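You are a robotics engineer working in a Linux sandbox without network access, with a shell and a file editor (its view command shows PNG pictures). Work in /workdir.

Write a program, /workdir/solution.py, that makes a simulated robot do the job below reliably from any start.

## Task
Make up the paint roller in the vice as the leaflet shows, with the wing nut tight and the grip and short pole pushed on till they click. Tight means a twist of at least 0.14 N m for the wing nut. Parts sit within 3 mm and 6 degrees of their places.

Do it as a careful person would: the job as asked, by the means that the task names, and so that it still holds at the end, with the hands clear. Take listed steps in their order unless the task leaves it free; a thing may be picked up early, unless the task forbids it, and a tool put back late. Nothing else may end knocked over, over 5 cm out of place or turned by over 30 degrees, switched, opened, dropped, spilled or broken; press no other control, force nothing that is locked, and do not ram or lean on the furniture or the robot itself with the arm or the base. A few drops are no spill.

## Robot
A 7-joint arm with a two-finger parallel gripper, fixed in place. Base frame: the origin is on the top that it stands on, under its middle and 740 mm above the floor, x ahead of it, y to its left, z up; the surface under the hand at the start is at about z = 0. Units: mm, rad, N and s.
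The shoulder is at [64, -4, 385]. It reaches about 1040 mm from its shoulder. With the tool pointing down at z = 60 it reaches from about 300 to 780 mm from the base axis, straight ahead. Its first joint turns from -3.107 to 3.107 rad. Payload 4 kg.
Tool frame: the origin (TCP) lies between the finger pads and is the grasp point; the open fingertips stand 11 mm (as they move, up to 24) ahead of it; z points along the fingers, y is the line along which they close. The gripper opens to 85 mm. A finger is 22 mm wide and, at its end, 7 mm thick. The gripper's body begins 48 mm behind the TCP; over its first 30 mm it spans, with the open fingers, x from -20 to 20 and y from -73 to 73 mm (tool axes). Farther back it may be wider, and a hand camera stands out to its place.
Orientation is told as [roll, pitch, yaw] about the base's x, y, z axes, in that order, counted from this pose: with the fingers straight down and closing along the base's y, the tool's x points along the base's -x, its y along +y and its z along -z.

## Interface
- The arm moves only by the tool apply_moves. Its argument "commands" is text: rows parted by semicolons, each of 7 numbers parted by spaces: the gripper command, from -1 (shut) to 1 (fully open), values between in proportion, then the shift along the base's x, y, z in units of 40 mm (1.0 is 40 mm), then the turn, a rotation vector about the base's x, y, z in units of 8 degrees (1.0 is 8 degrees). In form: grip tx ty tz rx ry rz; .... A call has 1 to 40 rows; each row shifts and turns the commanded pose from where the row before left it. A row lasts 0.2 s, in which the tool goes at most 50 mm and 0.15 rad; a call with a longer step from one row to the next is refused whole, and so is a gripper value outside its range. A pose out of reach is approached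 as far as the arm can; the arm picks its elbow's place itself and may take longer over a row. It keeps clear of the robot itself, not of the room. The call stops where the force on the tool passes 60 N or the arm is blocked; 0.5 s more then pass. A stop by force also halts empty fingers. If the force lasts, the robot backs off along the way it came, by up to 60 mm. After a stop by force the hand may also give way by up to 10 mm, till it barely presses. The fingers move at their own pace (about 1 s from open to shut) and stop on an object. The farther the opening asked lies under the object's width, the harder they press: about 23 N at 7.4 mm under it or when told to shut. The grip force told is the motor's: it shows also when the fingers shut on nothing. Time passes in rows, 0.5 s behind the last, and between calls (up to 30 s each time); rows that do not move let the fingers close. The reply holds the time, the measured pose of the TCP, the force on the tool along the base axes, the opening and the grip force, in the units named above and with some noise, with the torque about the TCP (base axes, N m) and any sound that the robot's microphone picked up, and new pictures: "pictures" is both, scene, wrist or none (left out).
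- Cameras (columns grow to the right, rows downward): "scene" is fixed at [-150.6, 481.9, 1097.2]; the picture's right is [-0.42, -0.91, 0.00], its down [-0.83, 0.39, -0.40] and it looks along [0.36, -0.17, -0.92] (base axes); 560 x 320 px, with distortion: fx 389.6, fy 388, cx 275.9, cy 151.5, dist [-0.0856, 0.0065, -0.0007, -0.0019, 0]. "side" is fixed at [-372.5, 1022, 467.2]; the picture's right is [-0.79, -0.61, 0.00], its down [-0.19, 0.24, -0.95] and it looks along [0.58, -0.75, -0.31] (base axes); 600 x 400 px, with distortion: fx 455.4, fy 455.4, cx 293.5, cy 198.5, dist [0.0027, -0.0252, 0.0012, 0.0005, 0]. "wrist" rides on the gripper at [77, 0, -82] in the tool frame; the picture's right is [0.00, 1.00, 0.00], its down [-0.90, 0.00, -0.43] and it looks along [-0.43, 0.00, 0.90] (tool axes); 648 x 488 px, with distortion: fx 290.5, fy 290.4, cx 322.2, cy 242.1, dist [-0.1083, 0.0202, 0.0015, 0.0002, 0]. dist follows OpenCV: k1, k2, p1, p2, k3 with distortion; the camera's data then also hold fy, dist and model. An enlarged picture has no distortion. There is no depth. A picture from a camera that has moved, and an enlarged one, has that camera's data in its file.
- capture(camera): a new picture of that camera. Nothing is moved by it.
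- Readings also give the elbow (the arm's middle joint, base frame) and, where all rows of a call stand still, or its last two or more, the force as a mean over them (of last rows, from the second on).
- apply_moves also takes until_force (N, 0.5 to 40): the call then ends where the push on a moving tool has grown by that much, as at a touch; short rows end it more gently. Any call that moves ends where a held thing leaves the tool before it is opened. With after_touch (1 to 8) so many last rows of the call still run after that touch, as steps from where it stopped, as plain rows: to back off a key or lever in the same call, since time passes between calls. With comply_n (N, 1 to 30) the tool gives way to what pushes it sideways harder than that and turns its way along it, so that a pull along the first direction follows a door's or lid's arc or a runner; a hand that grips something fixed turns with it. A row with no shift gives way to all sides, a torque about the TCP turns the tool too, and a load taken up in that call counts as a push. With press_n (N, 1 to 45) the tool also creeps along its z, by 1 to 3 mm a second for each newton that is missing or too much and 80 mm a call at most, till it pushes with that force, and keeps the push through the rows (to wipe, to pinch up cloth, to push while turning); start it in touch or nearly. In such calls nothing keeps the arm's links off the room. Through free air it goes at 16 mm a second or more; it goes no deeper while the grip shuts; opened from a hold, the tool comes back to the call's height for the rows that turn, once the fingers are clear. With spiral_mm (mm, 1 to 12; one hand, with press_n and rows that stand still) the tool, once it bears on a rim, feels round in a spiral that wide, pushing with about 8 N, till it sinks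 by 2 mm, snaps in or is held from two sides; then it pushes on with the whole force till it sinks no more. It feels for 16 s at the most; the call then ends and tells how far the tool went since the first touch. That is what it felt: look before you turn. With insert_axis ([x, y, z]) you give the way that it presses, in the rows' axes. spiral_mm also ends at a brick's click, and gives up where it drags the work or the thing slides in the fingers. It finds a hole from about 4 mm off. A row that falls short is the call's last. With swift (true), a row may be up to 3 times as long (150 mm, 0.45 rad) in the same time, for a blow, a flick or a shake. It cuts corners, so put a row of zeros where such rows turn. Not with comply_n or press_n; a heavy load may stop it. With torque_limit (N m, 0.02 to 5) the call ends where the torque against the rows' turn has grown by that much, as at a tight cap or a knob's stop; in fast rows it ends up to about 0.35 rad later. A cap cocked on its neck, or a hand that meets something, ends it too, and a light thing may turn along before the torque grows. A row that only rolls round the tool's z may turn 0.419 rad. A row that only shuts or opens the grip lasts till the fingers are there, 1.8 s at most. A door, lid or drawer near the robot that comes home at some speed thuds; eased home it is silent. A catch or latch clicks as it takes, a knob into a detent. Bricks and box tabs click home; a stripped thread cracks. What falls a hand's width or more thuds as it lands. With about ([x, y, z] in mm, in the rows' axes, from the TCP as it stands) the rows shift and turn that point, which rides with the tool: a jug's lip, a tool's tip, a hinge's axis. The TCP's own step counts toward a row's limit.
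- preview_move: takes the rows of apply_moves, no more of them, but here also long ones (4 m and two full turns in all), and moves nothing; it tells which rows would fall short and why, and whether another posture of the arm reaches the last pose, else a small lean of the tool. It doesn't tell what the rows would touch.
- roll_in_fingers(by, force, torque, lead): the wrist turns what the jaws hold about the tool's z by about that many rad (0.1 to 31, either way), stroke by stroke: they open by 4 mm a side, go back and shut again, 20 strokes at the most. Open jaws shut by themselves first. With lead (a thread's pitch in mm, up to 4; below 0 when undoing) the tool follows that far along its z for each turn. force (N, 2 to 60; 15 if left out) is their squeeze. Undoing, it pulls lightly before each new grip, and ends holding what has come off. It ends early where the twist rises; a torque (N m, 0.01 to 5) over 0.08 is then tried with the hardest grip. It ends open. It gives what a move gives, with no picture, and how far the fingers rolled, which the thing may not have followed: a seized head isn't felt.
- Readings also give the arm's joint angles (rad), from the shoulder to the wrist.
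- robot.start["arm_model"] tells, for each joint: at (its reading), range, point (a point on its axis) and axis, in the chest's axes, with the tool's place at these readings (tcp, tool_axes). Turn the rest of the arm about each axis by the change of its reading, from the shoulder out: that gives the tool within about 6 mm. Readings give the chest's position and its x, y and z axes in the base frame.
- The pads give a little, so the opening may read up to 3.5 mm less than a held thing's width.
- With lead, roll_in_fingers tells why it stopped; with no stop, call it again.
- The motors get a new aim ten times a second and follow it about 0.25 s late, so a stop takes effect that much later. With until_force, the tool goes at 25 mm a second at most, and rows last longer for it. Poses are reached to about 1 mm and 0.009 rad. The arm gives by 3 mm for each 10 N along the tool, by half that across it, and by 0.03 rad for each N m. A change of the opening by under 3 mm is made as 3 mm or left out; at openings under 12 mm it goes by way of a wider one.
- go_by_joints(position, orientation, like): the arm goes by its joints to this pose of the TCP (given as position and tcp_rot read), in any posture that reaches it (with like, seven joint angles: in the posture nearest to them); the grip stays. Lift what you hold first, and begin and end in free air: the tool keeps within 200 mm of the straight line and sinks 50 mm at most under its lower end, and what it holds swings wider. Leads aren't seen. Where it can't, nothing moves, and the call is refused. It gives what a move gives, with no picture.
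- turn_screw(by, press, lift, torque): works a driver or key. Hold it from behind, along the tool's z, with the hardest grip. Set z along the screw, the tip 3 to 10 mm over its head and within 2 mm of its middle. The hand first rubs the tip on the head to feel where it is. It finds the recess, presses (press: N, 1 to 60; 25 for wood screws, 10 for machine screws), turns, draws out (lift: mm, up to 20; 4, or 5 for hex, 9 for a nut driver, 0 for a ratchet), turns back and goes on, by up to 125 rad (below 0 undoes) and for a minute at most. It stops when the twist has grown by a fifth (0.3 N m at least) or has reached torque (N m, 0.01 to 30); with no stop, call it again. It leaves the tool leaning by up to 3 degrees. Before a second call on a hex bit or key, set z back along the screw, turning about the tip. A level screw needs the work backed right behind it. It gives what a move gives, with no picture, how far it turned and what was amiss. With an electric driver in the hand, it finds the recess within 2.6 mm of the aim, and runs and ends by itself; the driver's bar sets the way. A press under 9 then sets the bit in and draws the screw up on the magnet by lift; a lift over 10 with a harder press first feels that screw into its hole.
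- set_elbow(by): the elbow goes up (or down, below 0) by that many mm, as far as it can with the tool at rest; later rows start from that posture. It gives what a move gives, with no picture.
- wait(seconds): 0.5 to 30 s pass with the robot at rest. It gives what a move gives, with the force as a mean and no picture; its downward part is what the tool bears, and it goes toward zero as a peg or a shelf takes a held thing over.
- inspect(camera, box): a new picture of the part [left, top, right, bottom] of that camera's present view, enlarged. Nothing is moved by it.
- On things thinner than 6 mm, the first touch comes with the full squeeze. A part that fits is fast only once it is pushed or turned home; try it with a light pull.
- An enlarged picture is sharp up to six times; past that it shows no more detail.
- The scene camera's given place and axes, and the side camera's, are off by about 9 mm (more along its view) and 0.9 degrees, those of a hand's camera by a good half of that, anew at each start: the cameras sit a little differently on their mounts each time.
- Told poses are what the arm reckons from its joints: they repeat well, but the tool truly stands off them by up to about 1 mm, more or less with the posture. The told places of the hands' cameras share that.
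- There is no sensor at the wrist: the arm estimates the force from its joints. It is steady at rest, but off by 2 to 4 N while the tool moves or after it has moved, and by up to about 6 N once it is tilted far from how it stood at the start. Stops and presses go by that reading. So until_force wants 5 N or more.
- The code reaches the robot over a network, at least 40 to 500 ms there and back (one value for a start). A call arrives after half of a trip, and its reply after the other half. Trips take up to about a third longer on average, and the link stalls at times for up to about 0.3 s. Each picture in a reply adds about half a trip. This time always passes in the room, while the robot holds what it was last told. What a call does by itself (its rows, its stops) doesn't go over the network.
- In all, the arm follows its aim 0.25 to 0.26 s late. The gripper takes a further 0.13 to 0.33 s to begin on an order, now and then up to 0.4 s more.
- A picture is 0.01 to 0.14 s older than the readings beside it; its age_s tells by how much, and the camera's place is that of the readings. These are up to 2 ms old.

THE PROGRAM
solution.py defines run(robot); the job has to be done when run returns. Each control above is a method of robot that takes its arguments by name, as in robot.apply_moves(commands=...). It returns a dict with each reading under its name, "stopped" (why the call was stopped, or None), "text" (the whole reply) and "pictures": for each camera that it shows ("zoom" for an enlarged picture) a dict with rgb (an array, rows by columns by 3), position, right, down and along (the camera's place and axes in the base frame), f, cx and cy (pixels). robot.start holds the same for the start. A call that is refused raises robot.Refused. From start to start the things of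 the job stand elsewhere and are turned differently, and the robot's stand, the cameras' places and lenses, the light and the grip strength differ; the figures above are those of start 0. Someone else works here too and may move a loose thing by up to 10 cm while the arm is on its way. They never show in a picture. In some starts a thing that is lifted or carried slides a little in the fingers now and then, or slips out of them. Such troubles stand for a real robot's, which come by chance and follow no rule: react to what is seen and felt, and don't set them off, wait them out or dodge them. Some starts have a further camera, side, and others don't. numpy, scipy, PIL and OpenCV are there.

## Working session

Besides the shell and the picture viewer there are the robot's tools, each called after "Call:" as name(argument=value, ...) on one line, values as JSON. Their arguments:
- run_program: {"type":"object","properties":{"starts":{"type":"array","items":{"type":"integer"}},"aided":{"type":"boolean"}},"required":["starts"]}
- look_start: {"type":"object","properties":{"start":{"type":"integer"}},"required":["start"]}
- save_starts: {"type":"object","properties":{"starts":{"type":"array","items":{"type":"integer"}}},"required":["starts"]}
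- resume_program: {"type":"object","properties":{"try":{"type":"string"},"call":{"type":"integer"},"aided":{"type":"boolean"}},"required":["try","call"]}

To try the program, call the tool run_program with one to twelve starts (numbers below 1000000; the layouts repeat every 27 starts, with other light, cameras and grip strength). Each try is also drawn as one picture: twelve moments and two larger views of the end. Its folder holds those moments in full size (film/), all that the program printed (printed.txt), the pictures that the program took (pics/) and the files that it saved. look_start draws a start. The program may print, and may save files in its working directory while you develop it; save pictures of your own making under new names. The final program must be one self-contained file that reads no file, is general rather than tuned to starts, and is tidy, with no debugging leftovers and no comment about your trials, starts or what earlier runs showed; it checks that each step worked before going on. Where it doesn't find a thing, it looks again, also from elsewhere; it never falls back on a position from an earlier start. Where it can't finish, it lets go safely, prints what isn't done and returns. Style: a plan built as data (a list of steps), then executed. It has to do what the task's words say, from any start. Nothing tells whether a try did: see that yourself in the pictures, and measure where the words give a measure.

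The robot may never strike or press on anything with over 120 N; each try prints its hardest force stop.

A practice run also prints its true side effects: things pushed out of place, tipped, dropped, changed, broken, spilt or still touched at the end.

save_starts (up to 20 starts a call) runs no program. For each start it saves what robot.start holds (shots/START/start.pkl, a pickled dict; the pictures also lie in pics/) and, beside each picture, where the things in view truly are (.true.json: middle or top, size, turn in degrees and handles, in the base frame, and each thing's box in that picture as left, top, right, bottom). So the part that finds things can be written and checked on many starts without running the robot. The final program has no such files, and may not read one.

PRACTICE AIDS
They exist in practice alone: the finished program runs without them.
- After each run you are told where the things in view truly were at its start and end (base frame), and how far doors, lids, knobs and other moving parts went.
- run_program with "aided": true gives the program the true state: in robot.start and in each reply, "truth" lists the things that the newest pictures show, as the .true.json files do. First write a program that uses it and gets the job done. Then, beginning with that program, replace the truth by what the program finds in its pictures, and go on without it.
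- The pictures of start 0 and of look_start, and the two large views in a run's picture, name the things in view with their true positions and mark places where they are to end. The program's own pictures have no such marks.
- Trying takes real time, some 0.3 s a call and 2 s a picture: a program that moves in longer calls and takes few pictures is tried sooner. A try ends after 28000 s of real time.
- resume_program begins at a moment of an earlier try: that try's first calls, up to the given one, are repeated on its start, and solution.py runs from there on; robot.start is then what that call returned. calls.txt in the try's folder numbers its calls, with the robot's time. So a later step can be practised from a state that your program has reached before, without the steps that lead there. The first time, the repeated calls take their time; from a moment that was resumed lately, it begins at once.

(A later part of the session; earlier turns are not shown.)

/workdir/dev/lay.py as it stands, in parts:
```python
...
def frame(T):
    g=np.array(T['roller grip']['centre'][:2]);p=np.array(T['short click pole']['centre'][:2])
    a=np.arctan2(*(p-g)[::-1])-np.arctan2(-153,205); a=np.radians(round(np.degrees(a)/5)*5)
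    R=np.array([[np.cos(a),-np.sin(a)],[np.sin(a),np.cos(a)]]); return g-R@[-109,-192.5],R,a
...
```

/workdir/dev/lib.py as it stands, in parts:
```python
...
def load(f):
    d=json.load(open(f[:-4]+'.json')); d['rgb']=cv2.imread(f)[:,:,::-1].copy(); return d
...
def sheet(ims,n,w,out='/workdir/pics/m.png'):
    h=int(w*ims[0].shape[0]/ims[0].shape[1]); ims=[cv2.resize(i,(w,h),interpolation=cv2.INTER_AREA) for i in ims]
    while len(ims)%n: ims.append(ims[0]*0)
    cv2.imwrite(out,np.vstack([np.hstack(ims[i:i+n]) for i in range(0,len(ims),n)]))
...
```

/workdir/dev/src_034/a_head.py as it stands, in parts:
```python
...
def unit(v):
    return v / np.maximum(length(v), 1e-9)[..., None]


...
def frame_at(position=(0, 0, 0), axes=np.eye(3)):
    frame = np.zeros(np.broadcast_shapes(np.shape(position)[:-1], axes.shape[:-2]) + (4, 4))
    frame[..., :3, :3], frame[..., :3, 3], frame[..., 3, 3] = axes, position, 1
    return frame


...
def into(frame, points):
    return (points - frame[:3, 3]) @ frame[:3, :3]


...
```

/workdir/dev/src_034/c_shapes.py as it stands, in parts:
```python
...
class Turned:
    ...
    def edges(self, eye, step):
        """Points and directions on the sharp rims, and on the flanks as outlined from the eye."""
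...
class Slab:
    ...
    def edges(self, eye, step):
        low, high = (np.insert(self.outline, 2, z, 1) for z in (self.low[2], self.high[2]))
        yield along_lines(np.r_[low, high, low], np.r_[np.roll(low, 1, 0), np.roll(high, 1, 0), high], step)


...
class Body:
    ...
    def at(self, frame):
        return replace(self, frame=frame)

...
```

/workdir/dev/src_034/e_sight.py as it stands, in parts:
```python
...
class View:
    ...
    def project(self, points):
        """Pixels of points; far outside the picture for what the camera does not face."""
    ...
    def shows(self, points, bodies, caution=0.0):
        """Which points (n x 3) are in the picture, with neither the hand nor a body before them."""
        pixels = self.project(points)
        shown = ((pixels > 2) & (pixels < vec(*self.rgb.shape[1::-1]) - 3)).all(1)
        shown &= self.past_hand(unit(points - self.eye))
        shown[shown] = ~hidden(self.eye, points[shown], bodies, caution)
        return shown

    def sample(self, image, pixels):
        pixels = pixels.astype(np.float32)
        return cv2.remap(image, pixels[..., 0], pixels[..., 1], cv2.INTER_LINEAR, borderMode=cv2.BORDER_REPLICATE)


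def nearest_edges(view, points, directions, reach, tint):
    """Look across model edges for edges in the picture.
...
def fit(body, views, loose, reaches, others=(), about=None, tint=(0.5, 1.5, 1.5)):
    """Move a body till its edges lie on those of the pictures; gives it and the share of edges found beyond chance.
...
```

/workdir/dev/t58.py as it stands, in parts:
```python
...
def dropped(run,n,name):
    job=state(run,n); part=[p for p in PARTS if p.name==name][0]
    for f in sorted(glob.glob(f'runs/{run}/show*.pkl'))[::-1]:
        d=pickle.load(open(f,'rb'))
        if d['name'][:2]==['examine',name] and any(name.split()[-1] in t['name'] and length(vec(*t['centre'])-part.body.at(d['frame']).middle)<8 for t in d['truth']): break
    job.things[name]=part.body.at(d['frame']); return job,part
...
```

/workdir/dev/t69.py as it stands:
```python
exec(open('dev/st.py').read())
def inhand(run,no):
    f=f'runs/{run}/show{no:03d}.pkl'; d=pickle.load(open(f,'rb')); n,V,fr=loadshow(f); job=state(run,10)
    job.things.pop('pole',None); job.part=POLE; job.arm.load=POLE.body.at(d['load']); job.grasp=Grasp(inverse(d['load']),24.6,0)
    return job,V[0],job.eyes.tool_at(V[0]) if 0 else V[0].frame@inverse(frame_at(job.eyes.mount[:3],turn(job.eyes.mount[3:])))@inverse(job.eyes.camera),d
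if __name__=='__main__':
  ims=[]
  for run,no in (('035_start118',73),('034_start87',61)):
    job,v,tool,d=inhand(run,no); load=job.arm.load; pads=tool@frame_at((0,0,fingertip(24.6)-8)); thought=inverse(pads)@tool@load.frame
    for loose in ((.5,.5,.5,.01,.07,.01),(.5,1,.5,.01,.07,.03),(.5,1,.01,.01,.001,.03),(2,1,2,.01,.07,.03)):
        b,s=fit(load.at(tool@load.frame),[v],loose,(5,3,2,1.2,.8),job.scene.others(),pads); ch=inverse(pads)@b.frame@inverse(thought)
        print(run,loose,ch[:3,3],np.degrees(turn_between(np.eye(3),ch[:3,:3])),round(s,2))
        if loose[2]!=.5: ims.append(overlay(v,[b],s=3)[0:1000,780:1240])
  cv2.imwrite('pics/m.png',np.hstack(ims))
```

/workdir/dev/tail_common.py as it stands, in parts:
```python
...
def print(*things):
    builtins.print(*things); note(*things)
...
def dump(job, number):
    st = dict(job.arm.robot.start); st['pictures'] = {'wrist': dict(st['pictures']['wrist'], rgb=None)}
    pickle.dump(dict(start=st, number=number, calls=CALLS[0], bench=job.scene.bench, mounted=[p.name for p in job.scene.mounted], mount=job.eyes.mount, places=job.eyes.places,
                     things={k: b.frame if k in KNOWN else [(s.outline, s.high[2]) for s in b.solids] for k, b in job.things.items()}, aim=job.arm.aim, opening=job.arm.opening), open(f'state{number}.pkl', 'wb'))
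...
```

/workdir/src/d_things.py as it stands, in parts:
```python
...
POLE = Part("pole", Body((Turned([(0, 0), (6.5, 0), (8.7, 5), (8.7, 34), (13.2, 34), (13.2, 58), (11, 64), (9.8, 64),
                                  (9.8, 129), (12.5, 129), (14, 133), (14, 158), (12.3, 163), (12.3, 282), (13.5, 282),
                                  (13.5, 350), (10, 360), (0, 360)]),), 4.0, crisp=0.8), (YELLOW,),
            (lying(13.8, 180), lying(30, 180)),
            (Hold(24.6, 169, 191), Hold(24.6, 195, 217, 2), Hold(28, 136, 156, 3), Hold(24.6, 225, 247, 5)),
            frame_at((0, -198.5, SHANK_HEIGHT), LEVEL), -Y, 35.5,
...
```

View /workdir/pics/m.png

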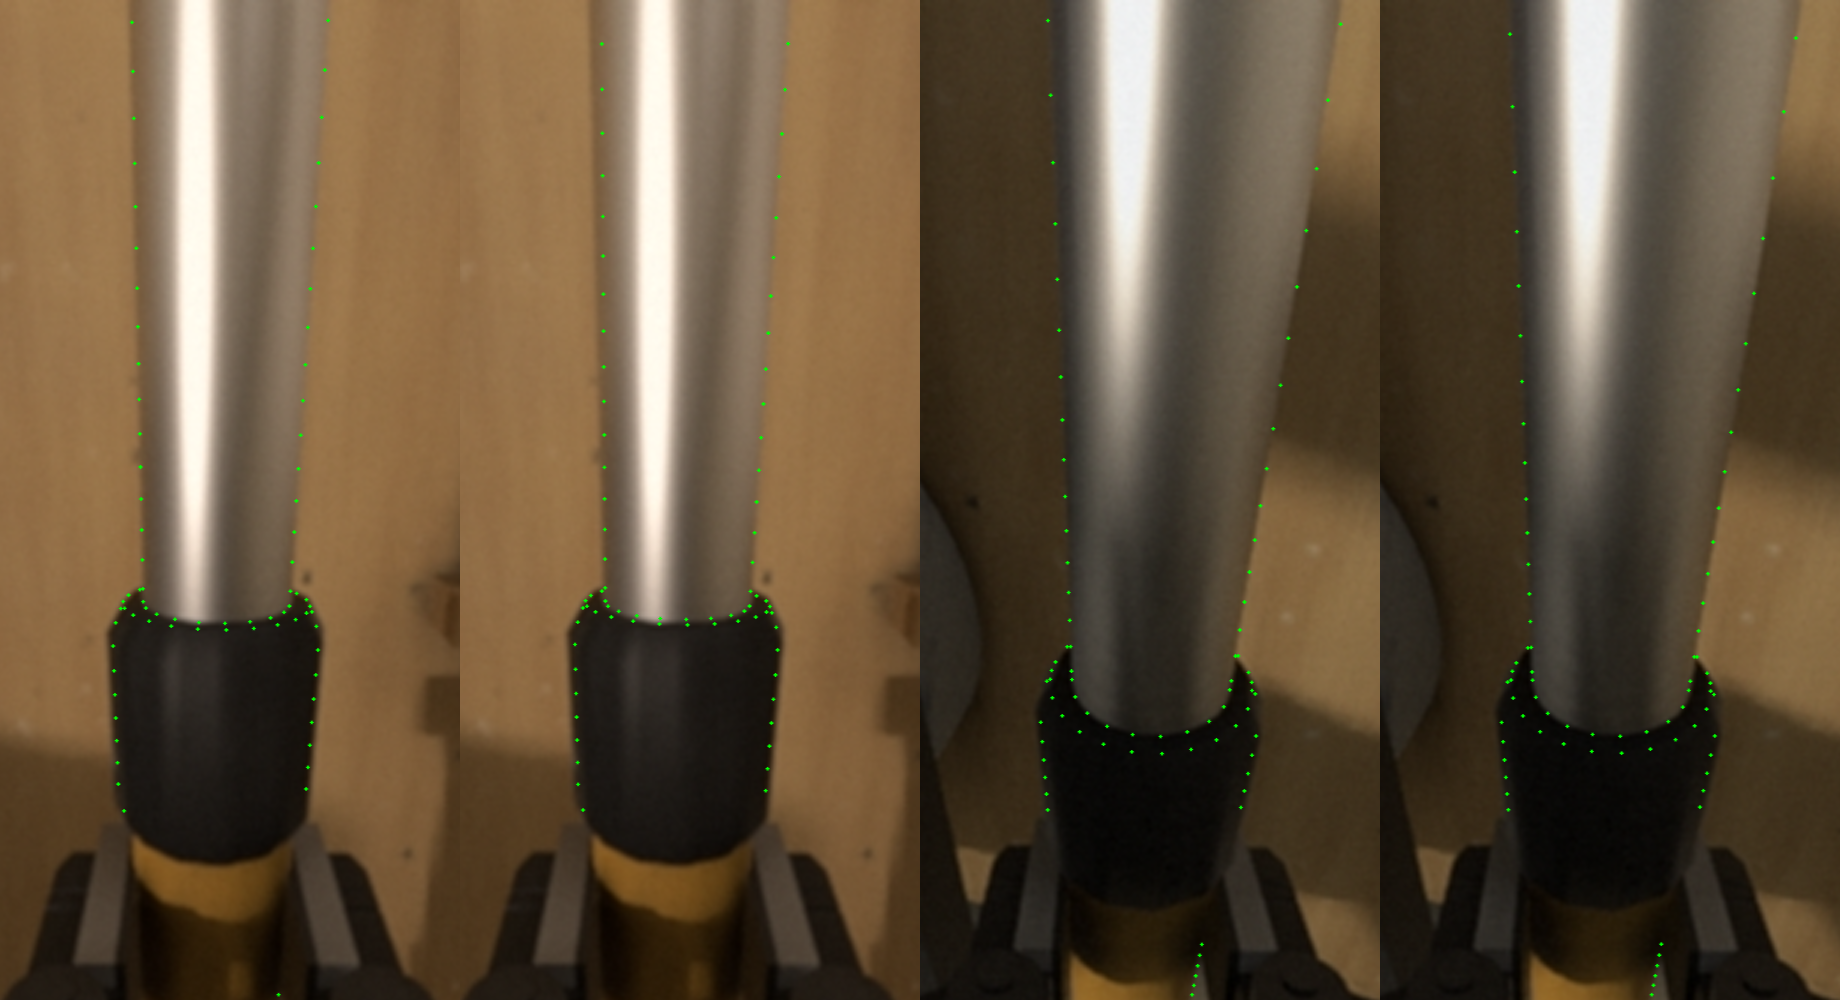

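```bash
cd /workdir; awk '/==== step 10/{exit} 1' runs/035_start118/log.txt | grep -A1 "in hand\|confirm\|Trouble\|shut\|take\|DROPPED" | grep -v "^--\|press\|bring" | cut -c1-190 | head -130
```

```text
[648s c123] take spacer [[-0.64 -0.   -0.77] [11.21 -0.   25.83]] [ 0.    0.   47.33] 2.66
[655s c131] confirm spacer [479.93 160.58   4.98] [ 0.13  0.47 -0.07] 0.0 0.83
          show 9 [479.93 160.58   4.98] [([479.0, 160.0, 5.0], 23.0, 0)]
[659s c140] shut 19.6 [ 0.06  0.43 -0.41] [-2.03 -1.16  1.63]
[670s c146] DROPPED spacer [564.1 145.5 305.2]
[670s c146] 
[670s c146] Trouble, trying to put the spacer on the axle: dropped for practice.
[677s c154] seat spacer [ 0.45 -0.07 27.72] [ 0. -0.  1.] 0.08
[1105s c239] take spacer [[-0.64 -0.   -0.77] [11.21 -0.   25.83]] [ 0.    0.   47.33] 2.85
[1116s c246] confirm spacer [521.81 658.09   4.87] [-0.41 -0.81 -0.18] 0.0 0.79
          show 18 [521.81 658.09   4.87] [([522.0, 659.0, 5.0], 37.0, 0)]
[1119s c253] shut 19.6 [-0.4  -0.29 -0.29] [ 0.53 -0.2   1.25]
[1131s c261] in hand spacer [-0.12  0.21  0.42] [-0.16  0.35  0.15] [-0.14 -0.14  0.  ] 0.55 0.71
          show 19 [574.64 134.13 274.1 ] [([574.0, 133.0, 274.0], -98.0, 1)]
[1138s c270] in hand spacer [-0.1   0.    0.18] [-0.02 -0.02  0.02] [-0.18 -0.17  0.  ] 0.58 0.72
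          show 20 [574.41 134.11 259.1 ] [([574.0, 134.0, 259.0], -99.0, 0)]
[1145s c279] in hand spacer [-0.11  0.02  0.18] [-0.02  0.02  0.02] [-0.07 -0.07  0.  ] 0.53 0.7
          show 21 [575.64 133.09 259.62] [([575.0, 133.0, 260.0], -99.0, 0)]
[1192s c294] take lower hub [[-0.64 -0.   -0.77] [15.96 -0.   31.15]] [ 0.    0.   56.38] 2.14
[1198s c300] confirm lower hub [753.6   78.04  13.67] [ 0.03 -0.06 -0.33] 0.0 0.81
          show 23 [753.6   78.04  13.67] [([753.0, 78.0, 14.0], 0.0, 0)]
[1204s c309] shut 36.4 [-0.52  0.13  0.04] [-2.57  0.18  2.37]
[1213s c315] DROPPED lower hub [660.6 135.1 290.3]
[1213s c315] 
[1213s c315] Trouble, trying to put the lower hub on the axle: dropped for practice.
[1219s c323] seat lower hub [-0.03 -0.3  26.73] [-0. -0.  1.] 0.04
[1525s c400] take lower hub [[ 0.5  -0.    0.87] [-2.   -0.    5.54]] [ 0.    0.   57.82] 2.25
[1535s c407] confirm lower hub [636.39 195.95  13.37] [-0.47  0.3  -0.63] 0.0 0.75
          show 31 [636.39 195.95  13.37] [([636.0, 196.0, 14.0], 26.0, 180)]
[1540s c416] shut 45.5 [ 0.23  0.41 -0.87] [ 0.63 -0.94  1.87]
[1544s c418] 
[1544s c418] Trouble, trying to put the lower hub on the axle: the lower hub cannot be mounted as it is held.
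[1563s c429]     apply_moves stopped in row 31: the force on the tool changed by as much as was ask None [533.8, 453.8, 30.7] [-0.4, -0.2, 1.8]
[1652s c435] take lower hub [[  0.98  -0.     0.17] [-21.26   0.    10.58]] [-6.79  3.44 80.56] 2.3
[1665s c443] confirm lower hub [539.37 468.35  19.85] [-1.9   1.91 -0.15] 0.0 0.8
          show 32 [539.37 468.35  19.85] [([539.0, 468.0, 20.0], 149.0, 108)]
[1672s c452] shut 36.8 [ 0.16 -0.05  0.21] [-2.43 -2.43  1.06]
[1696s c461] in hand lower hub [-0.6   0.19 -2.06] [ 0.02  1.83 -0.05] [0.05 0.17 0.  ] 0.45 0.68
          show 33 [573.22 134.44 281.85] [([572.0, 134.0, 283.0], 87.0, 1)]
[1727s c477] take sleeve [[ -0.   -0.   -1. ] [ -0.   -0.  141.6]] [ 0.    0.   65.34] 0.77
[1732s c484] confirm sleeve [395.56 288.94  75.05] [-0.03 -0.04  0.05] 0.0 0.73
          show 35 [395.56 288.94  75.05] [([395.0, 289.0, 75.0], -70.0, 0)]
[1738s c493] shut 53.9 [0.06 0.02 0.05] [ 0.11 -0.4   1.59]
[1759s c499] in hand sleeve [-1.76  0.17 -0.16] [0.05 1.21 0.  ] [-0.34  0.    0.  ] 0.7 0.55
          show 36 [574.75 132.87 344.25] [([574.0, 133.0, 344.0], -48.0, 1)]
[1796s c516] take upper hub [[ 0. -0.  1.] [-0. -0. 15.]] [ 0.    0.   43.71] 2.1
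[1802s c523] confirm upper hub [697.78 173.64  13.51] [ 0.17  0.08 -0.49] 0.0 0.86
          show 38 [697.78 173.64  13.51] [([697.0, 174.0, 14.0], -96.0, 180)]
[1808s c532] shut 44.4 [0.05 0.03 0.01] [-0.72 -0.63  0.58]
[1817s c538] in hand upper hub [-0.15  0.23  0.15] [-0.16 -0.04  0.  ] [-0.94  0.    0.01] 0.34 0.69
          show 39 [575.   133.67 283.03] [([574.0, 134.0, 283.0], -106.0, 180)]
[1843s c550] take wing nut [[  0.87   0.     0.5 ] [-17.43  -0.    13.9 ]] [ 0.    0.   49.48] 2.68
[1853s c559] confirm wing nut [440.03  29.16   6.82] [-0.27  0.37 -0.18] 0.0 0.68
          show 41 [440.03  29.16   6.82] [([440.0, 32.0, 7.0], 171.0, 90)]
[1859s c568] shut 36.0 [ 1.   -0.67  0.77] [-0.84  0.34  1.79]
[1862s c570] 
[1862s c570] Trouble, trying to put the wing nut on the axle: the wing nut cannot be mounted as it is held.
[1888s c587] take wing nut [[  1.    0.   -0. ] [-13.2  -0.   18.5]] [ 0.    0.   49.05] 1.73
[1893s c594] confirm wing nut [411.53 338.42   6.89] [-0.15  0.97 -0.11] -0.31 0.65
          show 42 [411.53 338.42   6.89] [([413.0, 341.0, 7.0], 151.0, 90)]
[1893s c594] Trouble, trying to put the wing nut on the axle: the wing nut lies a little differently now.
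[1894s c594] take wing nut [[  1.   -0.   -0. ] [-15.2  -0.   18.5]] [ 0.    0.   48.95] 1.54
[1898s c599] confirm wing nut [411.29 338.31   6.83] [-0.25 -0.11 -0.06] -0.31 0.64
          show 43 [411.29 338.31   6.83] [([413.0, 341.0, 7.0], 151.0, 90)]
[1904s c611] shut 35.7 [0.64 0.04 2.53] [-2.43 -2.08  4.65]
[1925s c616] Trouble, trying to put the wing nut on the axle: a move ended early: the held thing left the tool; the commanded pose is now the measured one.
[1946s c625] seat wing nut [ 1.74  1.79 -6.89] [0. 0. 1.] 0.16
[2084s c674] take wing nut [[  0.64  -0.     0.77] [-16.24  -0.     8.57]] [ 0.    0.   50.15] 4.27
[2091s c679] confirm wing nut [829.91 166.13   6.89] [-0.64  0.73 -0.11] -0.31 0.67
          show 48 [829.91 166.13   6.89] [([832.0, 163.0, 7.0], 39.0, 90)]
[2097s c689] shut 35.7 [-1.32 -1.34  1.13] [-3.39 -1.59  1.6 ]
[2099s c691] 
[2099s c691] Trouble, trying to put the wing nut on the axle: the wing nut cannot be mounted as it is held.
[2115s c694]     go_by_joints the held thing left the tool; the commanded pose is now the measured o thud [808.0, 194.6, 175.7] [-3.0, -1.2, -3.2]
[2115s c694] Trouble, trying to put the wing nut on the axle: a move ended early: the held thing left the tool; the commanded pose is now the measured one.
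[2124s c701] seat wing nut [-1.07 -0.87 -2.06] [-0.  0.  1.] 0.15
[2238s c753] take wing nut [[  0.87  -0.     0.5 ] [-20.16   0.    12.17]] [ 0.    0.   49.35] 3.33
[2244s c758] confirm wing nut [861.47 178.15   6.8 ] [-0.64 -0.52 -0.2 ] 0.31 0.63
          show 53 [861.47 178.15   6.8 ] [([863.0, 181.0, 7.0], 140.0, 90)]
[2250s c770] shut 35.7 [-1.09 -0.3   1.93] [-1.03  0.56  2.4 ]
[2252s c772] 
[2252s c772] Trouble, trying to put the wing nut on the axle: the wing nut cannot be mounted as it is held.
[2276s c791] take wing nut [[  0.94   0.    -0.34] [-12.4   -0.    15.01]] [ 0.   0.  60.2] 1.92
[2282s c799] confirm wing nut [413.25 341.44  17.55] [ 2.64  2.91 -0.05] 0.31 0.09
          show 54 [413.25 341.44  17.55] [([417.0, 343.0, 7.0], 113.0, 90)]
[2282s c799] Trouble, trying to put the wing nut on the axle: the wing nut is no longer where it was seen.
[2290s c804] seat wing nut [ 1.85 -2.76 -1.77] [0. 0. 1.] 0.12
[2403s c854] take wing nut [[  1.   -0.   -0. ] [-15.2  -0.   18.5]] [ 0.    0.   48.95] 1.76
[2410s c859] confirm wing nut [414.81 341.63   6.82] [ 0.06 -0.24 -0.18] -0.31 0.61
          show 59 [414.81 341.63   6.82] [([417.0, 343.0, 7.0], 113.0, 90)]
[2415s c871] shut 35.7 [0.76 0.03 2.32] [-0.65 -1.23  4.46]
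[2427s c879] Trouble, trying to put the wing nut on the axle: the wing nut is not in the fingers as it was.
[2464s c898] take wing nut [[  0.94  -0.    -0.34] [-12.4   -0.    15.01]] [ 0.   0.  60.2] 1.7
[2468s c904] confirm wing nut [409.45 340.5   17.49] [-0.76  0.5  -0.  ] 0.0 0.01
          show 60 [409.45 340.5   17.49] [([390.0, 342.0, 11.0], -2.0, 0)]
[2469s c904] Trouble, trying to put the wing nut on the axle: the wing nut is no longer where it was seen.
[2480s c908] seat wing nut [ 0.98  2.76 -0.83] [ 0. -0.  1.] 0.15
[2598s c960] take wing nut [[-0.  -0.  -1. ] [-0.  -0.  26.7]] [ 0.    0.   55.95] 1.79
[2604s c967] confirm wing nut [389.73 341.81   8.07] [-0.37  0.09  0.02] 0.0 0.6
          show 65 [389.73 341.81   8.07] [([390.0, 342.0, 11.0], -2.0, 0)]
[2609s c976] shut 35.7 [ 0.42  0.12 -0.08] [-0.52 -2.52  0.75]
[2619s c984] in hand wing nut [-0.35  0.25 -0.39] [ 1.07  0.21 -0.23] [-0.81  0.01  0.  ] 0.66 0.69
          show 66 [575.25 133.24 277.72] [([574.0, 133.0, 280.0], 179.0, 2)]
[2850s c1118] take grip [[  1.    -0.    -0.  ] [-51.    -0.    10.72]] [ 0.    0.   66.85] 1.01
[2856s c1124] confirm grip [359.79  75.88  29.99] [-0.07  0.5  -0.01] 0.0 0.65
          show 69 [359.79  75.88  29.99] [([359.0, 75.0, 30.0], 138.0, 90)]
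[2861s c1133] shut 28.7 [0.37 0.21 0.4 ] [-1.86 -2.01  1.46]
[2866s c1139] in hand grip [ 0.01  0.27 -0.66] [ 0.03 -0.59  0.24] [ 0. -0.  0.] 0.16 0.7
          show 70 [405.36 -32.87 147.44] [([405.0, -33.0, 148.0], 135.0, 90)]
```

```bash
cd /workdir; cat > dev/t70.py <<'E'
exec(open('dev/t69.py').read().split("if __name__")[0])
ims=[]
for run in sys.argv[1:]:
    no=[int(f[-7:-4]) for f in sorted(glob.glob(f'runs/{run}/show*.pkl')) if pickle.load(open(f,'rb'))['name'][:2]==['in hand','pole']][0]
    job,v,tool,d=inhand(run,no); fr=tool@job.arm.load.frame
    side=unit(np.cross(fr[:3,2],v.eye-fr[:3,3])); zs=np.arange(40,175,.25); us=np.arange(-20,20,.125)
    P=fr[:3,3]+zs[:,None,None]*fr[:3,2]+us[None,:,None]*side
    im=v.sample(v.rgb[:,:,::-1].copy(),v.project(P)); im=(255*(im/255.)**.7).astype(np.uint8)
    for u in (-15,-10,0,10,15): im[::8,int((u+20)*8)]=(0,255,0)
    cv2.putText(im,run[4:]+' f%d'%v.lens[0,0],(4,20),0,.6,(255,255,0),2); ims.append(im)
sheet(ims,6,320)
E
python3 dev/t70.py 035_start118 030_start64 034_start87 034_start82 034_start83 034_start85 034_start86 034_start88 034_start90 035_start110 035_start112 035_start114
```

```text
(no output)
```

View /workdir/pics/m.png

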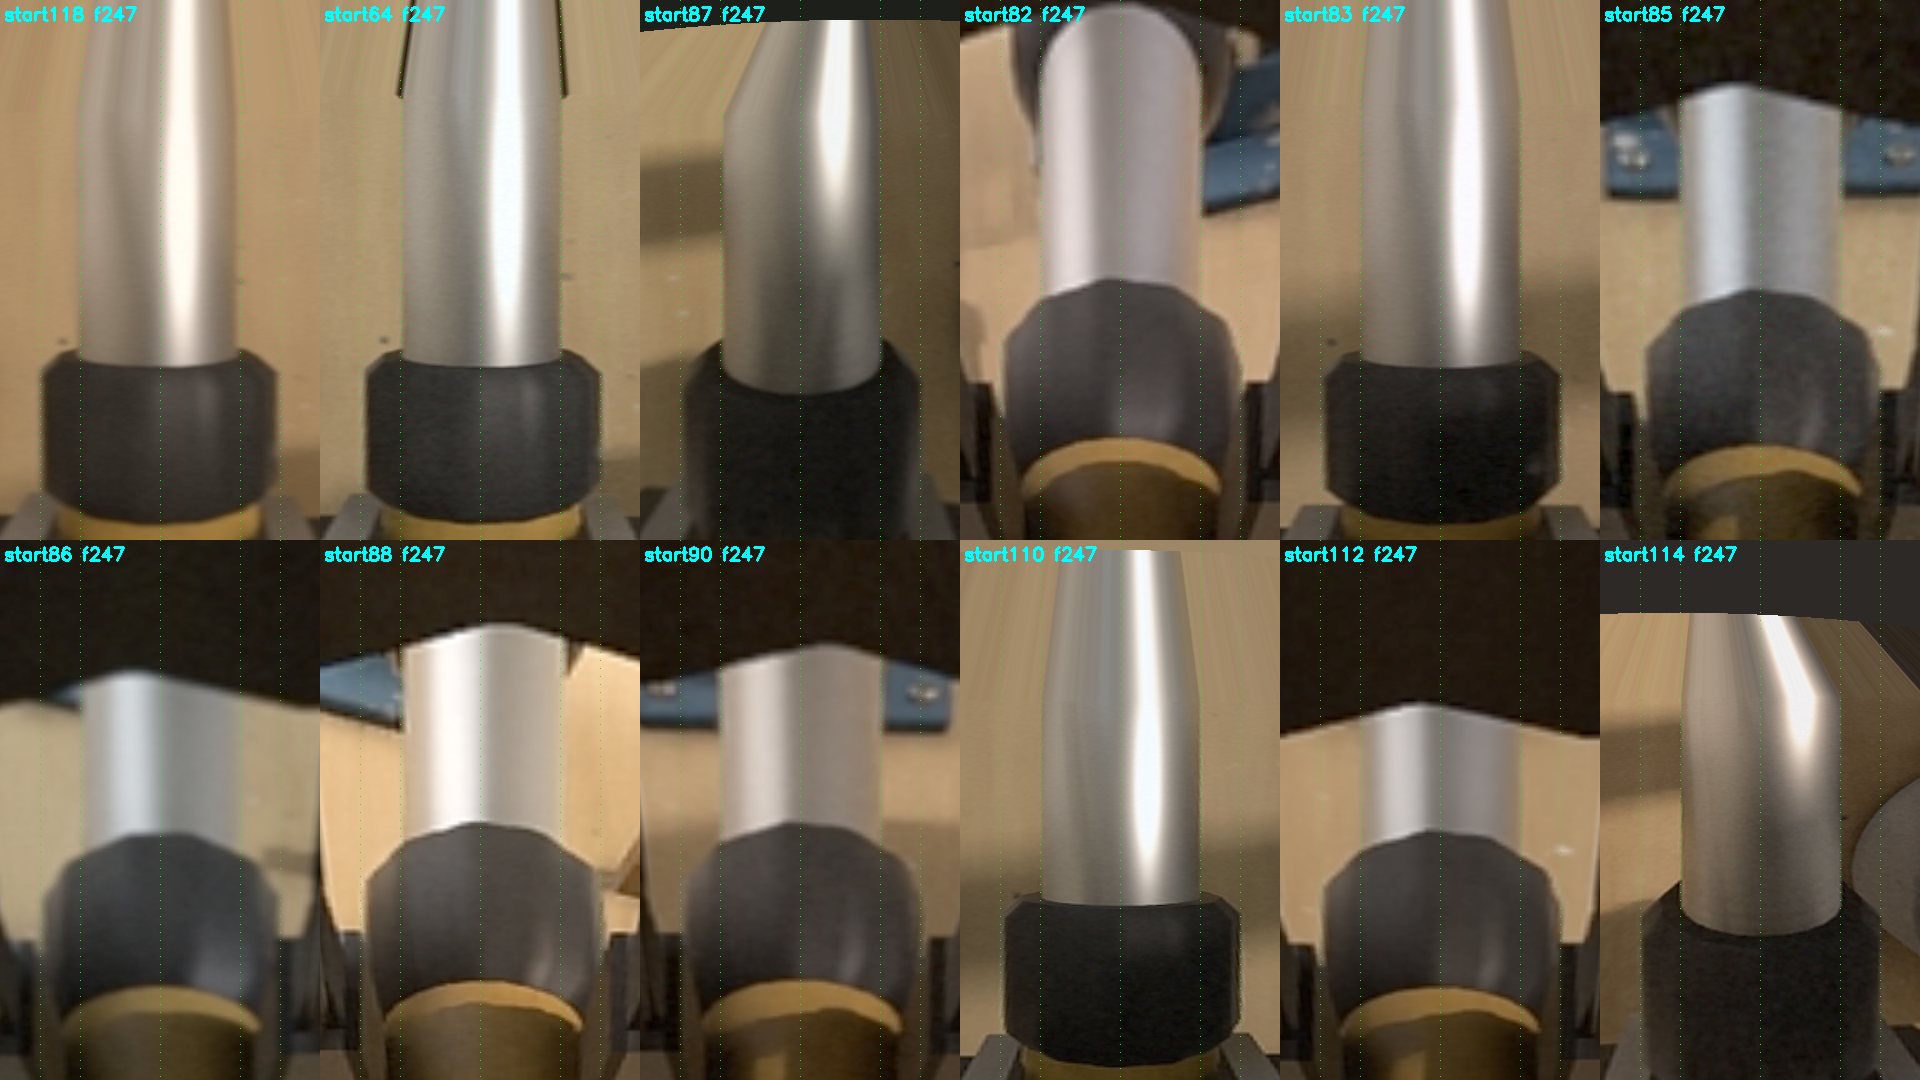

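```bash
cd /workdir; cat > dev/t71.py <<'E'
exec(open('dev/t69.py').read().split("if __name__")[0])
def note(*a): pass
S=[]
for run in sorted(glob.glob('runs/03[045]_*')):
    run=run[5:]
    fs=[f for f in sorted(glob.glob(f'runs/{run}/show*.pkl'))[-170:] if pickle.load(open(f,'rb'))['name'][:2]==['in hand','pole']]
    if not fs or run=='034_start81' or not glob.glob(f'runs/{run}/state10.pkl'): continue
    job,v,tool,d=inhand(run,int(fs[0][-7:-4])); S.append((run,job,v,tool,job.arm.load.frame,job.grasp))
pickle.dump([(r,dict(rgb=v.rgb,frame=v.frame,lens=v.lens,dist=v.dist,hand=v.hand),tool,fr) for r,j,v,tool,fr,g in S],open('dev/poles.pkl','wb'))
# radial misfit of the model's flanks, by stretch
for run,job,v,tool,fr,g in S:
    b,s=fit(POLE.body.at(tool@fr),[v],(.5,.7,.01,.01,.001,.02),(3,2,1.2,.8),[],tool@frame_at((0,0,16)))
    b=replace(b,step=1.); p,dr=b.edges(v.eye); sh=v.shows(p,[b]); p,dr=p[sh],dr[sh]
    ac,gap,clear,_=nearest_edges(v,p,dr,1.5,(.5,1.5,1.5)); L=into(b.frame,p); out=unit(L*(1,1,0))@b.frame[:3,:3].T
    flank=np.abs(dr@b.frame[:3,2])>.8; row=f'{run} lean {np.degrees(np.arcsin(fr[2,2])):4.0f} cam {"tip " if fr[0,2]<0 else "rear"}'
    for lo,hi in ((35,58),(65,128),(134,157),(165,281),(283,350)):
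        k=flank&(L[:,2]>lo)&(L[:,2]<hi)&(clear>.3); sg=np.sign((ac*out).sum(1)); side=np.sign((out@v.frame[:3,0]))
        row+=' | %5.2f'%np.mean([np.median((gap*sg)[k&(side==q)]) for q in (1,-1)]) if min((k&(side==1)).sum(),(k&(side==-1)).sum())>4 else ' |     -'
    for z in (64,129,163,282):
        k=~flank&(np.abs(L[:,2]-z)<.3)&(clear>.5)&(np.abs(dr@v.frame[:3,0])>.8)
        row+=' | z%d %5.2f'%(z,np.median((gap/(ac@b.frame[:3,2]))[k])) if k.sum()>3 else ' |          '
    print(row)
E
python3 dev/t71.py
```

```text
030_start54 lean   10 cam tip  |     - |  0.00 |  0.53 | -0.32 |  0.10 |           | z129 -0.06 |           |          
030_start55 lean   -0 cam rear |     - |  0.32 | -0.13 | -0.26 |  0.49 |           | z129  1.05 |           | z282 -0.38
030_start56 lean   -0 cam rear |     - | -0.35 |  0.02 | -0.12 |  0.73 |           | z129  0.51 |           | z282 -0.20
030_start58 lean   -0 cam rear |     - |  0.36 |  0.50 | -0.15 |  0.82 |           | z129  0.19 |           | z282 -0.28
030_start60 lean   20 cam tip  |     - |  0.15 |  0.61 | -0.23 | -0.38 |           | z129  0.10 |           | z282 -2.58
030_start61 lean   -0 cam rear |     - | -0.12 | -0.14 | -0.19 |     - |           | z129  0.73 |           |          
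030_start62 lean   -0 cam rear |     - |  0.61 | -0.42 | -0.08 |  0.84 |           | z129  0.80 |           | z282 -0.13
030_start64 lean    0 cam tip  |     - | -0.30 |  0.41 | -0.09 |     - |           | z129 -0.74 |           |          
030_start65 lean   -0 cam rear |     - | -0.25 |  0.29 |  0.01 | -0.11 |           | z129  0.96 |           | z282 -0.05
034_start82 lean   -0 cam rear |     - |  0.24 | -0.17 | -0.21 |  0.71 |           | z129  2.07 |           | z282 -0.28
034_start83 lean    0 cam tip  |     - | -0.05 |  0.40 | -0.04 |     - |           | z129 -0.60 |           |          
034_start85 lean   -0 cam rear |     - | -0.39 |  0.19 | -0.29 |  0.42 |           | z129  2.71 |           | z282 -0.10
034_start86 lean   -0 cam rear |     - | -0.28 |  0.21 | -0.38 |  0.24 |           | z129  2.51 |           | z282 -0.05
034_start87 lean   20 cam tip  |     - | -0.11 |  0.30 | -0.31 |     - |           | z129 -0.20 |           | z282 -0.20
034_start88 lean   -0 cam rear |     - | -0.05 |  0.07 | -0.08 |     - |           | z129  0.36 |           | z282  0.09
034_start89 lean    0 cam tip  |     - | -0.16 |  0.46 | -0.08 |     - |           | z129 -0.62 |           |          
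034_start90 lean   -0 cam rear |     - |  0.02 |  0.38 | -0.18 |  0.80 |           | z129  1.27 |           | z282 -0.33
034_start92 lean   -0 cam rear |     - | -0.32 | -0.07 |  0.00 |     - |           | z129  1.58 |           |          
035_start110 lean    0 cam tip  |     - | -0.05 |  0.45 | -0.11 |     - |           | z129 -0.51 |           |          
035_start112 lean   -0 cam rear |     - | -0.45 |  0.10 | -0.06 |  1.01 |           | z129  0.88 |           | z282 -0.26
035_start114 lean   20 cam tip  |     - |  0.02 |  0.35 |  0.08 |     - |           | z129 -0.07 |           | z282 -3.89
035_start115 lean   -0 cam rear |     - | -0.25 |  0.39 | -0.28 |  0.25 |           | z129  1.39 |           | z282 -0.08
035_start116 lean   -0 cam rear |     - | -0.27 |  0.03 | -0.08 |     - |           | z129  1.08 |           | z282 -0.02
035_start118 lean    0 cam tip  |     - | -0.39 |  0.25 | -0.24 |     - |           | z129 -0.67 |           |          
035_start93 lean   20 cam tip  |     - |  0.02 |  0.33 | -0.35 |  0.02 |           | z129  0.02 |           | z282 -1.80
035_start94 lean   -0 cam rear |     - | -0.40 |  0.07 | -0.27 |  0.54 |           | z129  2.49 |           | z282 -0.25
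```

```bash
cd /workdir; wc -l src/*; cat dev/build.py; cat dev/tail_common.py; cat dev/sub.py
```

```text
   114 src/a_head.py
    64 src/b_kin.py
   153 src/c_shapes.py
   129 src/d_things.py
   120 src/e_sight.py
   253 src/f_arm.py
   178 src/g_top.py
    93 src/h_eyes.py
   271 src/i_scene.py
   203 src/j_grasp.py
   317 src/k_work.py
    46 src/z_plan.py
  1941 total
"""build.py [RUN STEP [STOP]] | final"""
import sys,glob,pickle,base64,re
src=''.join(open(f).read() for f in sorted(glob.glob('/workdir/src/*.py')))
if sys.argv[1:]==['final']:
    src=''.join(l for l in src.splitlines(True) if not re.match(r'\s*(note|show)\(',l))
else:
    src+=open('/workdir/dev/tail_common.py').read()
    if len(sys.argv)>2:
        raw=open(f'/workdir/runs/{sys.argv[1]}/state{sys.argv[2]}.pkl','rb').read()
        src+=f'STATE = pickle.loads(base64.b64decode({base64.b64encode(raw)!r}))\n'; print('call',pickle.loads(raw)['calls'])
    if len(sys.argv)>3: src+=f'STOP = {sys.argv[3]}\n'
import os
if os.environ.get('EXTRA'): src+=os.environ['EXTRA']+'\n'
open('/workdir/solution.py','w').write(src); compile(src,'s','exec')


# ---- development only
import time, pickle, base64, traceback, builtins
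np.set_printoptions(precision=2, suppress=True, linewidth=220)
T0 = time.time(); SHOWN = [0]; CALLS = [0]; NOTED = [None]; LOG = open('log.txt', 'w')
def note(*things):
    NOTED[0] = [t for t in things if isinstance(t, (str, float))]
    builtins.print(f"[{time.time()-T0:.0f}s c{CALLS[0]}]", *[round(float(t), 2) if isinstance(t, (float, np.floating)) else str(t).replace('\n', '') for t in things], file=LOG, flush=True)
def print(*things):
    builtins.print(*things); note(*things)
def show(views, *bodies):
    ims = []
    for v in views:
        im = v.rgb[:, :, ::-1].copy()
        for b in bodies:
            p, d = b.edges(v.eye); sh = v.shows(p, [b])
            for u in v.project(p[sh]): cv2.circle(im, (int(u[0]*16), int(u[1]*16)), 20, (0, 255, 0), -1, cv2.LINE_AA, 4)
        ims.append(cv2.resize(im, (648, 488)))
    SHOWN[0] += 1
    cv2.imwrite(f"show{SHOWN[0]:03d}.jpg", np.hstack(ims))
    pickle.dump(dict(views=[dict(rgb=v.rgb, frame=v.frame, lens=v.lens, dist=v.dist, hand=v.hand) for v in views], frame=bodies[0].frame, name=NOTED[0], tool=JOB[0].arm.measured, things={k: b.frame for k, b in JOB[0].things.items()}, truth=JOB[0].arm.robot.now, load=JOB[0].arm.load and JOB[0].arm.load.frame), open(f"show{SHOWN[0]:03d}.pkl", "wb"))
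    word = {'spacer': 'spacer', 'lower hub': 'hub', 'upper hub': 'hub', 'sleeve': 'sleeve', 'wing nut': 'nut', 'grip': 'grip', 'pole': 'pole'}.get(NOTED[0][1] if len(NOTED[0]) > 1 else '', '?')
    builtins.print("          show", SHOWN[0], bodies[0].middle, [(t['centre'], t['yaw'], t['tilt']) for t in JOB[0].arm.robot.now if word in t['name'] and length(vec(*t['centre']) - bodies[0].middle) < 40], file=LOG, flush=True)
class Spy:
    def __init__(s, robot): s.r = robot; s.start = robot.start; s.Refused = robot.Refused; s.now = []
    def __getattr__(s, name):
        f = getattr(s.r, name)
        def call(**kw):
            r = f(**kw)
            CALLS[0] += name != 'preview_move'
            if r.get('pictures'): s.now = r.get('truth') or []
            if r.get('stopped') or r.get('heard'): note('   ', name, (r.get('stopped') or '')[:70], r.get('heard'), r.get('position'), r.get('contact_force'))
            return r
        return call
JOB = [None]; STATE = LOST = None
KNOWN = dict(vice=VICE, wire=WIRE, room=ROOM, leaflet=LEAFLET, **{p.name: p.body for p in PARTS}, **{p.name + ' cradles': cradles_at(p.cradles) for p in PARTS if p.cradles})
def dump(job, number):
    st = dict(job.arm.robot.start); st['pictures'] = {'wrist': dict(st['pictures']['wrist'], rgb=None)}
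    pickle.dump(dict(start=st, number=number, calls=CALLS[0], bench=job.scene.bench, mounted=[p.name for p in job.scene.mounted], mount=job.eyes.mount, places=job.eyes.places,
                     things={k: b.frame if k in KNOWN else [(s.outline, s.high[2]) for s in b.solids] for k, b in job.things.items()}, aim=job.arm.aim, opening=job.arm.opening), open(f'state{number}.pkl', 'wb'))
real_carry_out = carry_out
def carry_out(step, job):
    number = (PLAN + [LAST_STEP]).index(step)
    if STATE and number < STATE['number'] or number >= STOP: return True
    dump(job, number); note('==== step', number, step.words, 't', job.arm.reply['t'])
    return real_carry_out(step, job)
RealJob, real_run, STOP = Job, run, 99
def Job(robot):
    if STATE:
        now = robot.start; robot.start = STATE['start']; robot.start['pictures']['wrist']['rgb'] = np.zeros((488, 648, 3), np.uint8)
    job = JOB[0] = RealJob(robot)
    if STATE:
        CALLS[0] = STATE['calls']; job.arm.reply = now if 'position' in now else robot.r.wait(seconds=0.5); CALLS[0] += 'position' not in now
        job.arm.aim, job.arm.opening = STATE['aim'], STATE['opening']; job.things.clear()
        job.things.update({k: KNOWN[k].at(f) if k in KNOWN else Body(tuple(Slab(o, 0, h) for o, h in f), frame=np.eye(4)) for k, f in STATE['things'].items()})
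        job.scene.bench, job.scene.mounted = STATE['bench'], [p for n in STATE['mounted'] for p in PARTS if p.name == n]
        job.eyes.mount, job.eyes.places = STATE['mount'], STATE['places']
        if LOST:
            CALLS[0] += LOST[1] - STATE['calls']; job.arm.aim, job.arm.opening = job.arm.measured, job.arm.width
            job.things.pop(LOST[0]); job.part = [p for p in PARTS if p.name == LOST[0]][0]
    return job
def run(robot):
    try: real_run(Spy(robot))
    except Exception: note(traceback.format_exc()); raise
    note('end t', JOB[0].arm.reply['t'])
DROPS = 0
real_hop, real_bring, TO_DROP = Arm.hop, RealJob.bring, [None, False]
def bring(self, part):
    TO_DROP[1] = True
    try: return real_bring(self, part)
    finally: TO_DROP[1] = False
def hop(self, q, frame=None, splits=3):
    if TO_DROP[0] is None:
        import random
        rng = random.Random(time.time()); TO_DROP[0] = rng.sample(DROPPABLE, DROPS); note('to drop', TO_DROP[0])
    if TO_DROP[1] and JOB[0].part.name in TO_DROP[0] and (frame is not None or np.random.random() < 0.4):
        TO_DROP[0].remove(JOB[0].part.name)
        real_hop(self, self.joints + np.random.uniform(0.1, 0.9) * (q - self.joints))
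        self.call('apply_moves', commands='; '.join([f'{min(1, (self.width + 16) / 42.5 - 1):.3f} 0 0 0 0 0 0'] * 6))
        note('DROPPED', JOB[0].part.name, self.measured[:3, 3])
        raise Failed('dropped for practice')
    real_hop(self, q, frame, splits)
Arm.hop, RealJob.bring = hop, bring
DROPPABLE = [p.name for p in PARTS]
def sub(p,a,b):
    p='/workdir/src/'+p+'.py' if '/' not in p else p
    s=open(p).read(); assert s.count(a)==1,(p,a,s.count(a)); open(p,'w').write(s.replace(a,b))
```

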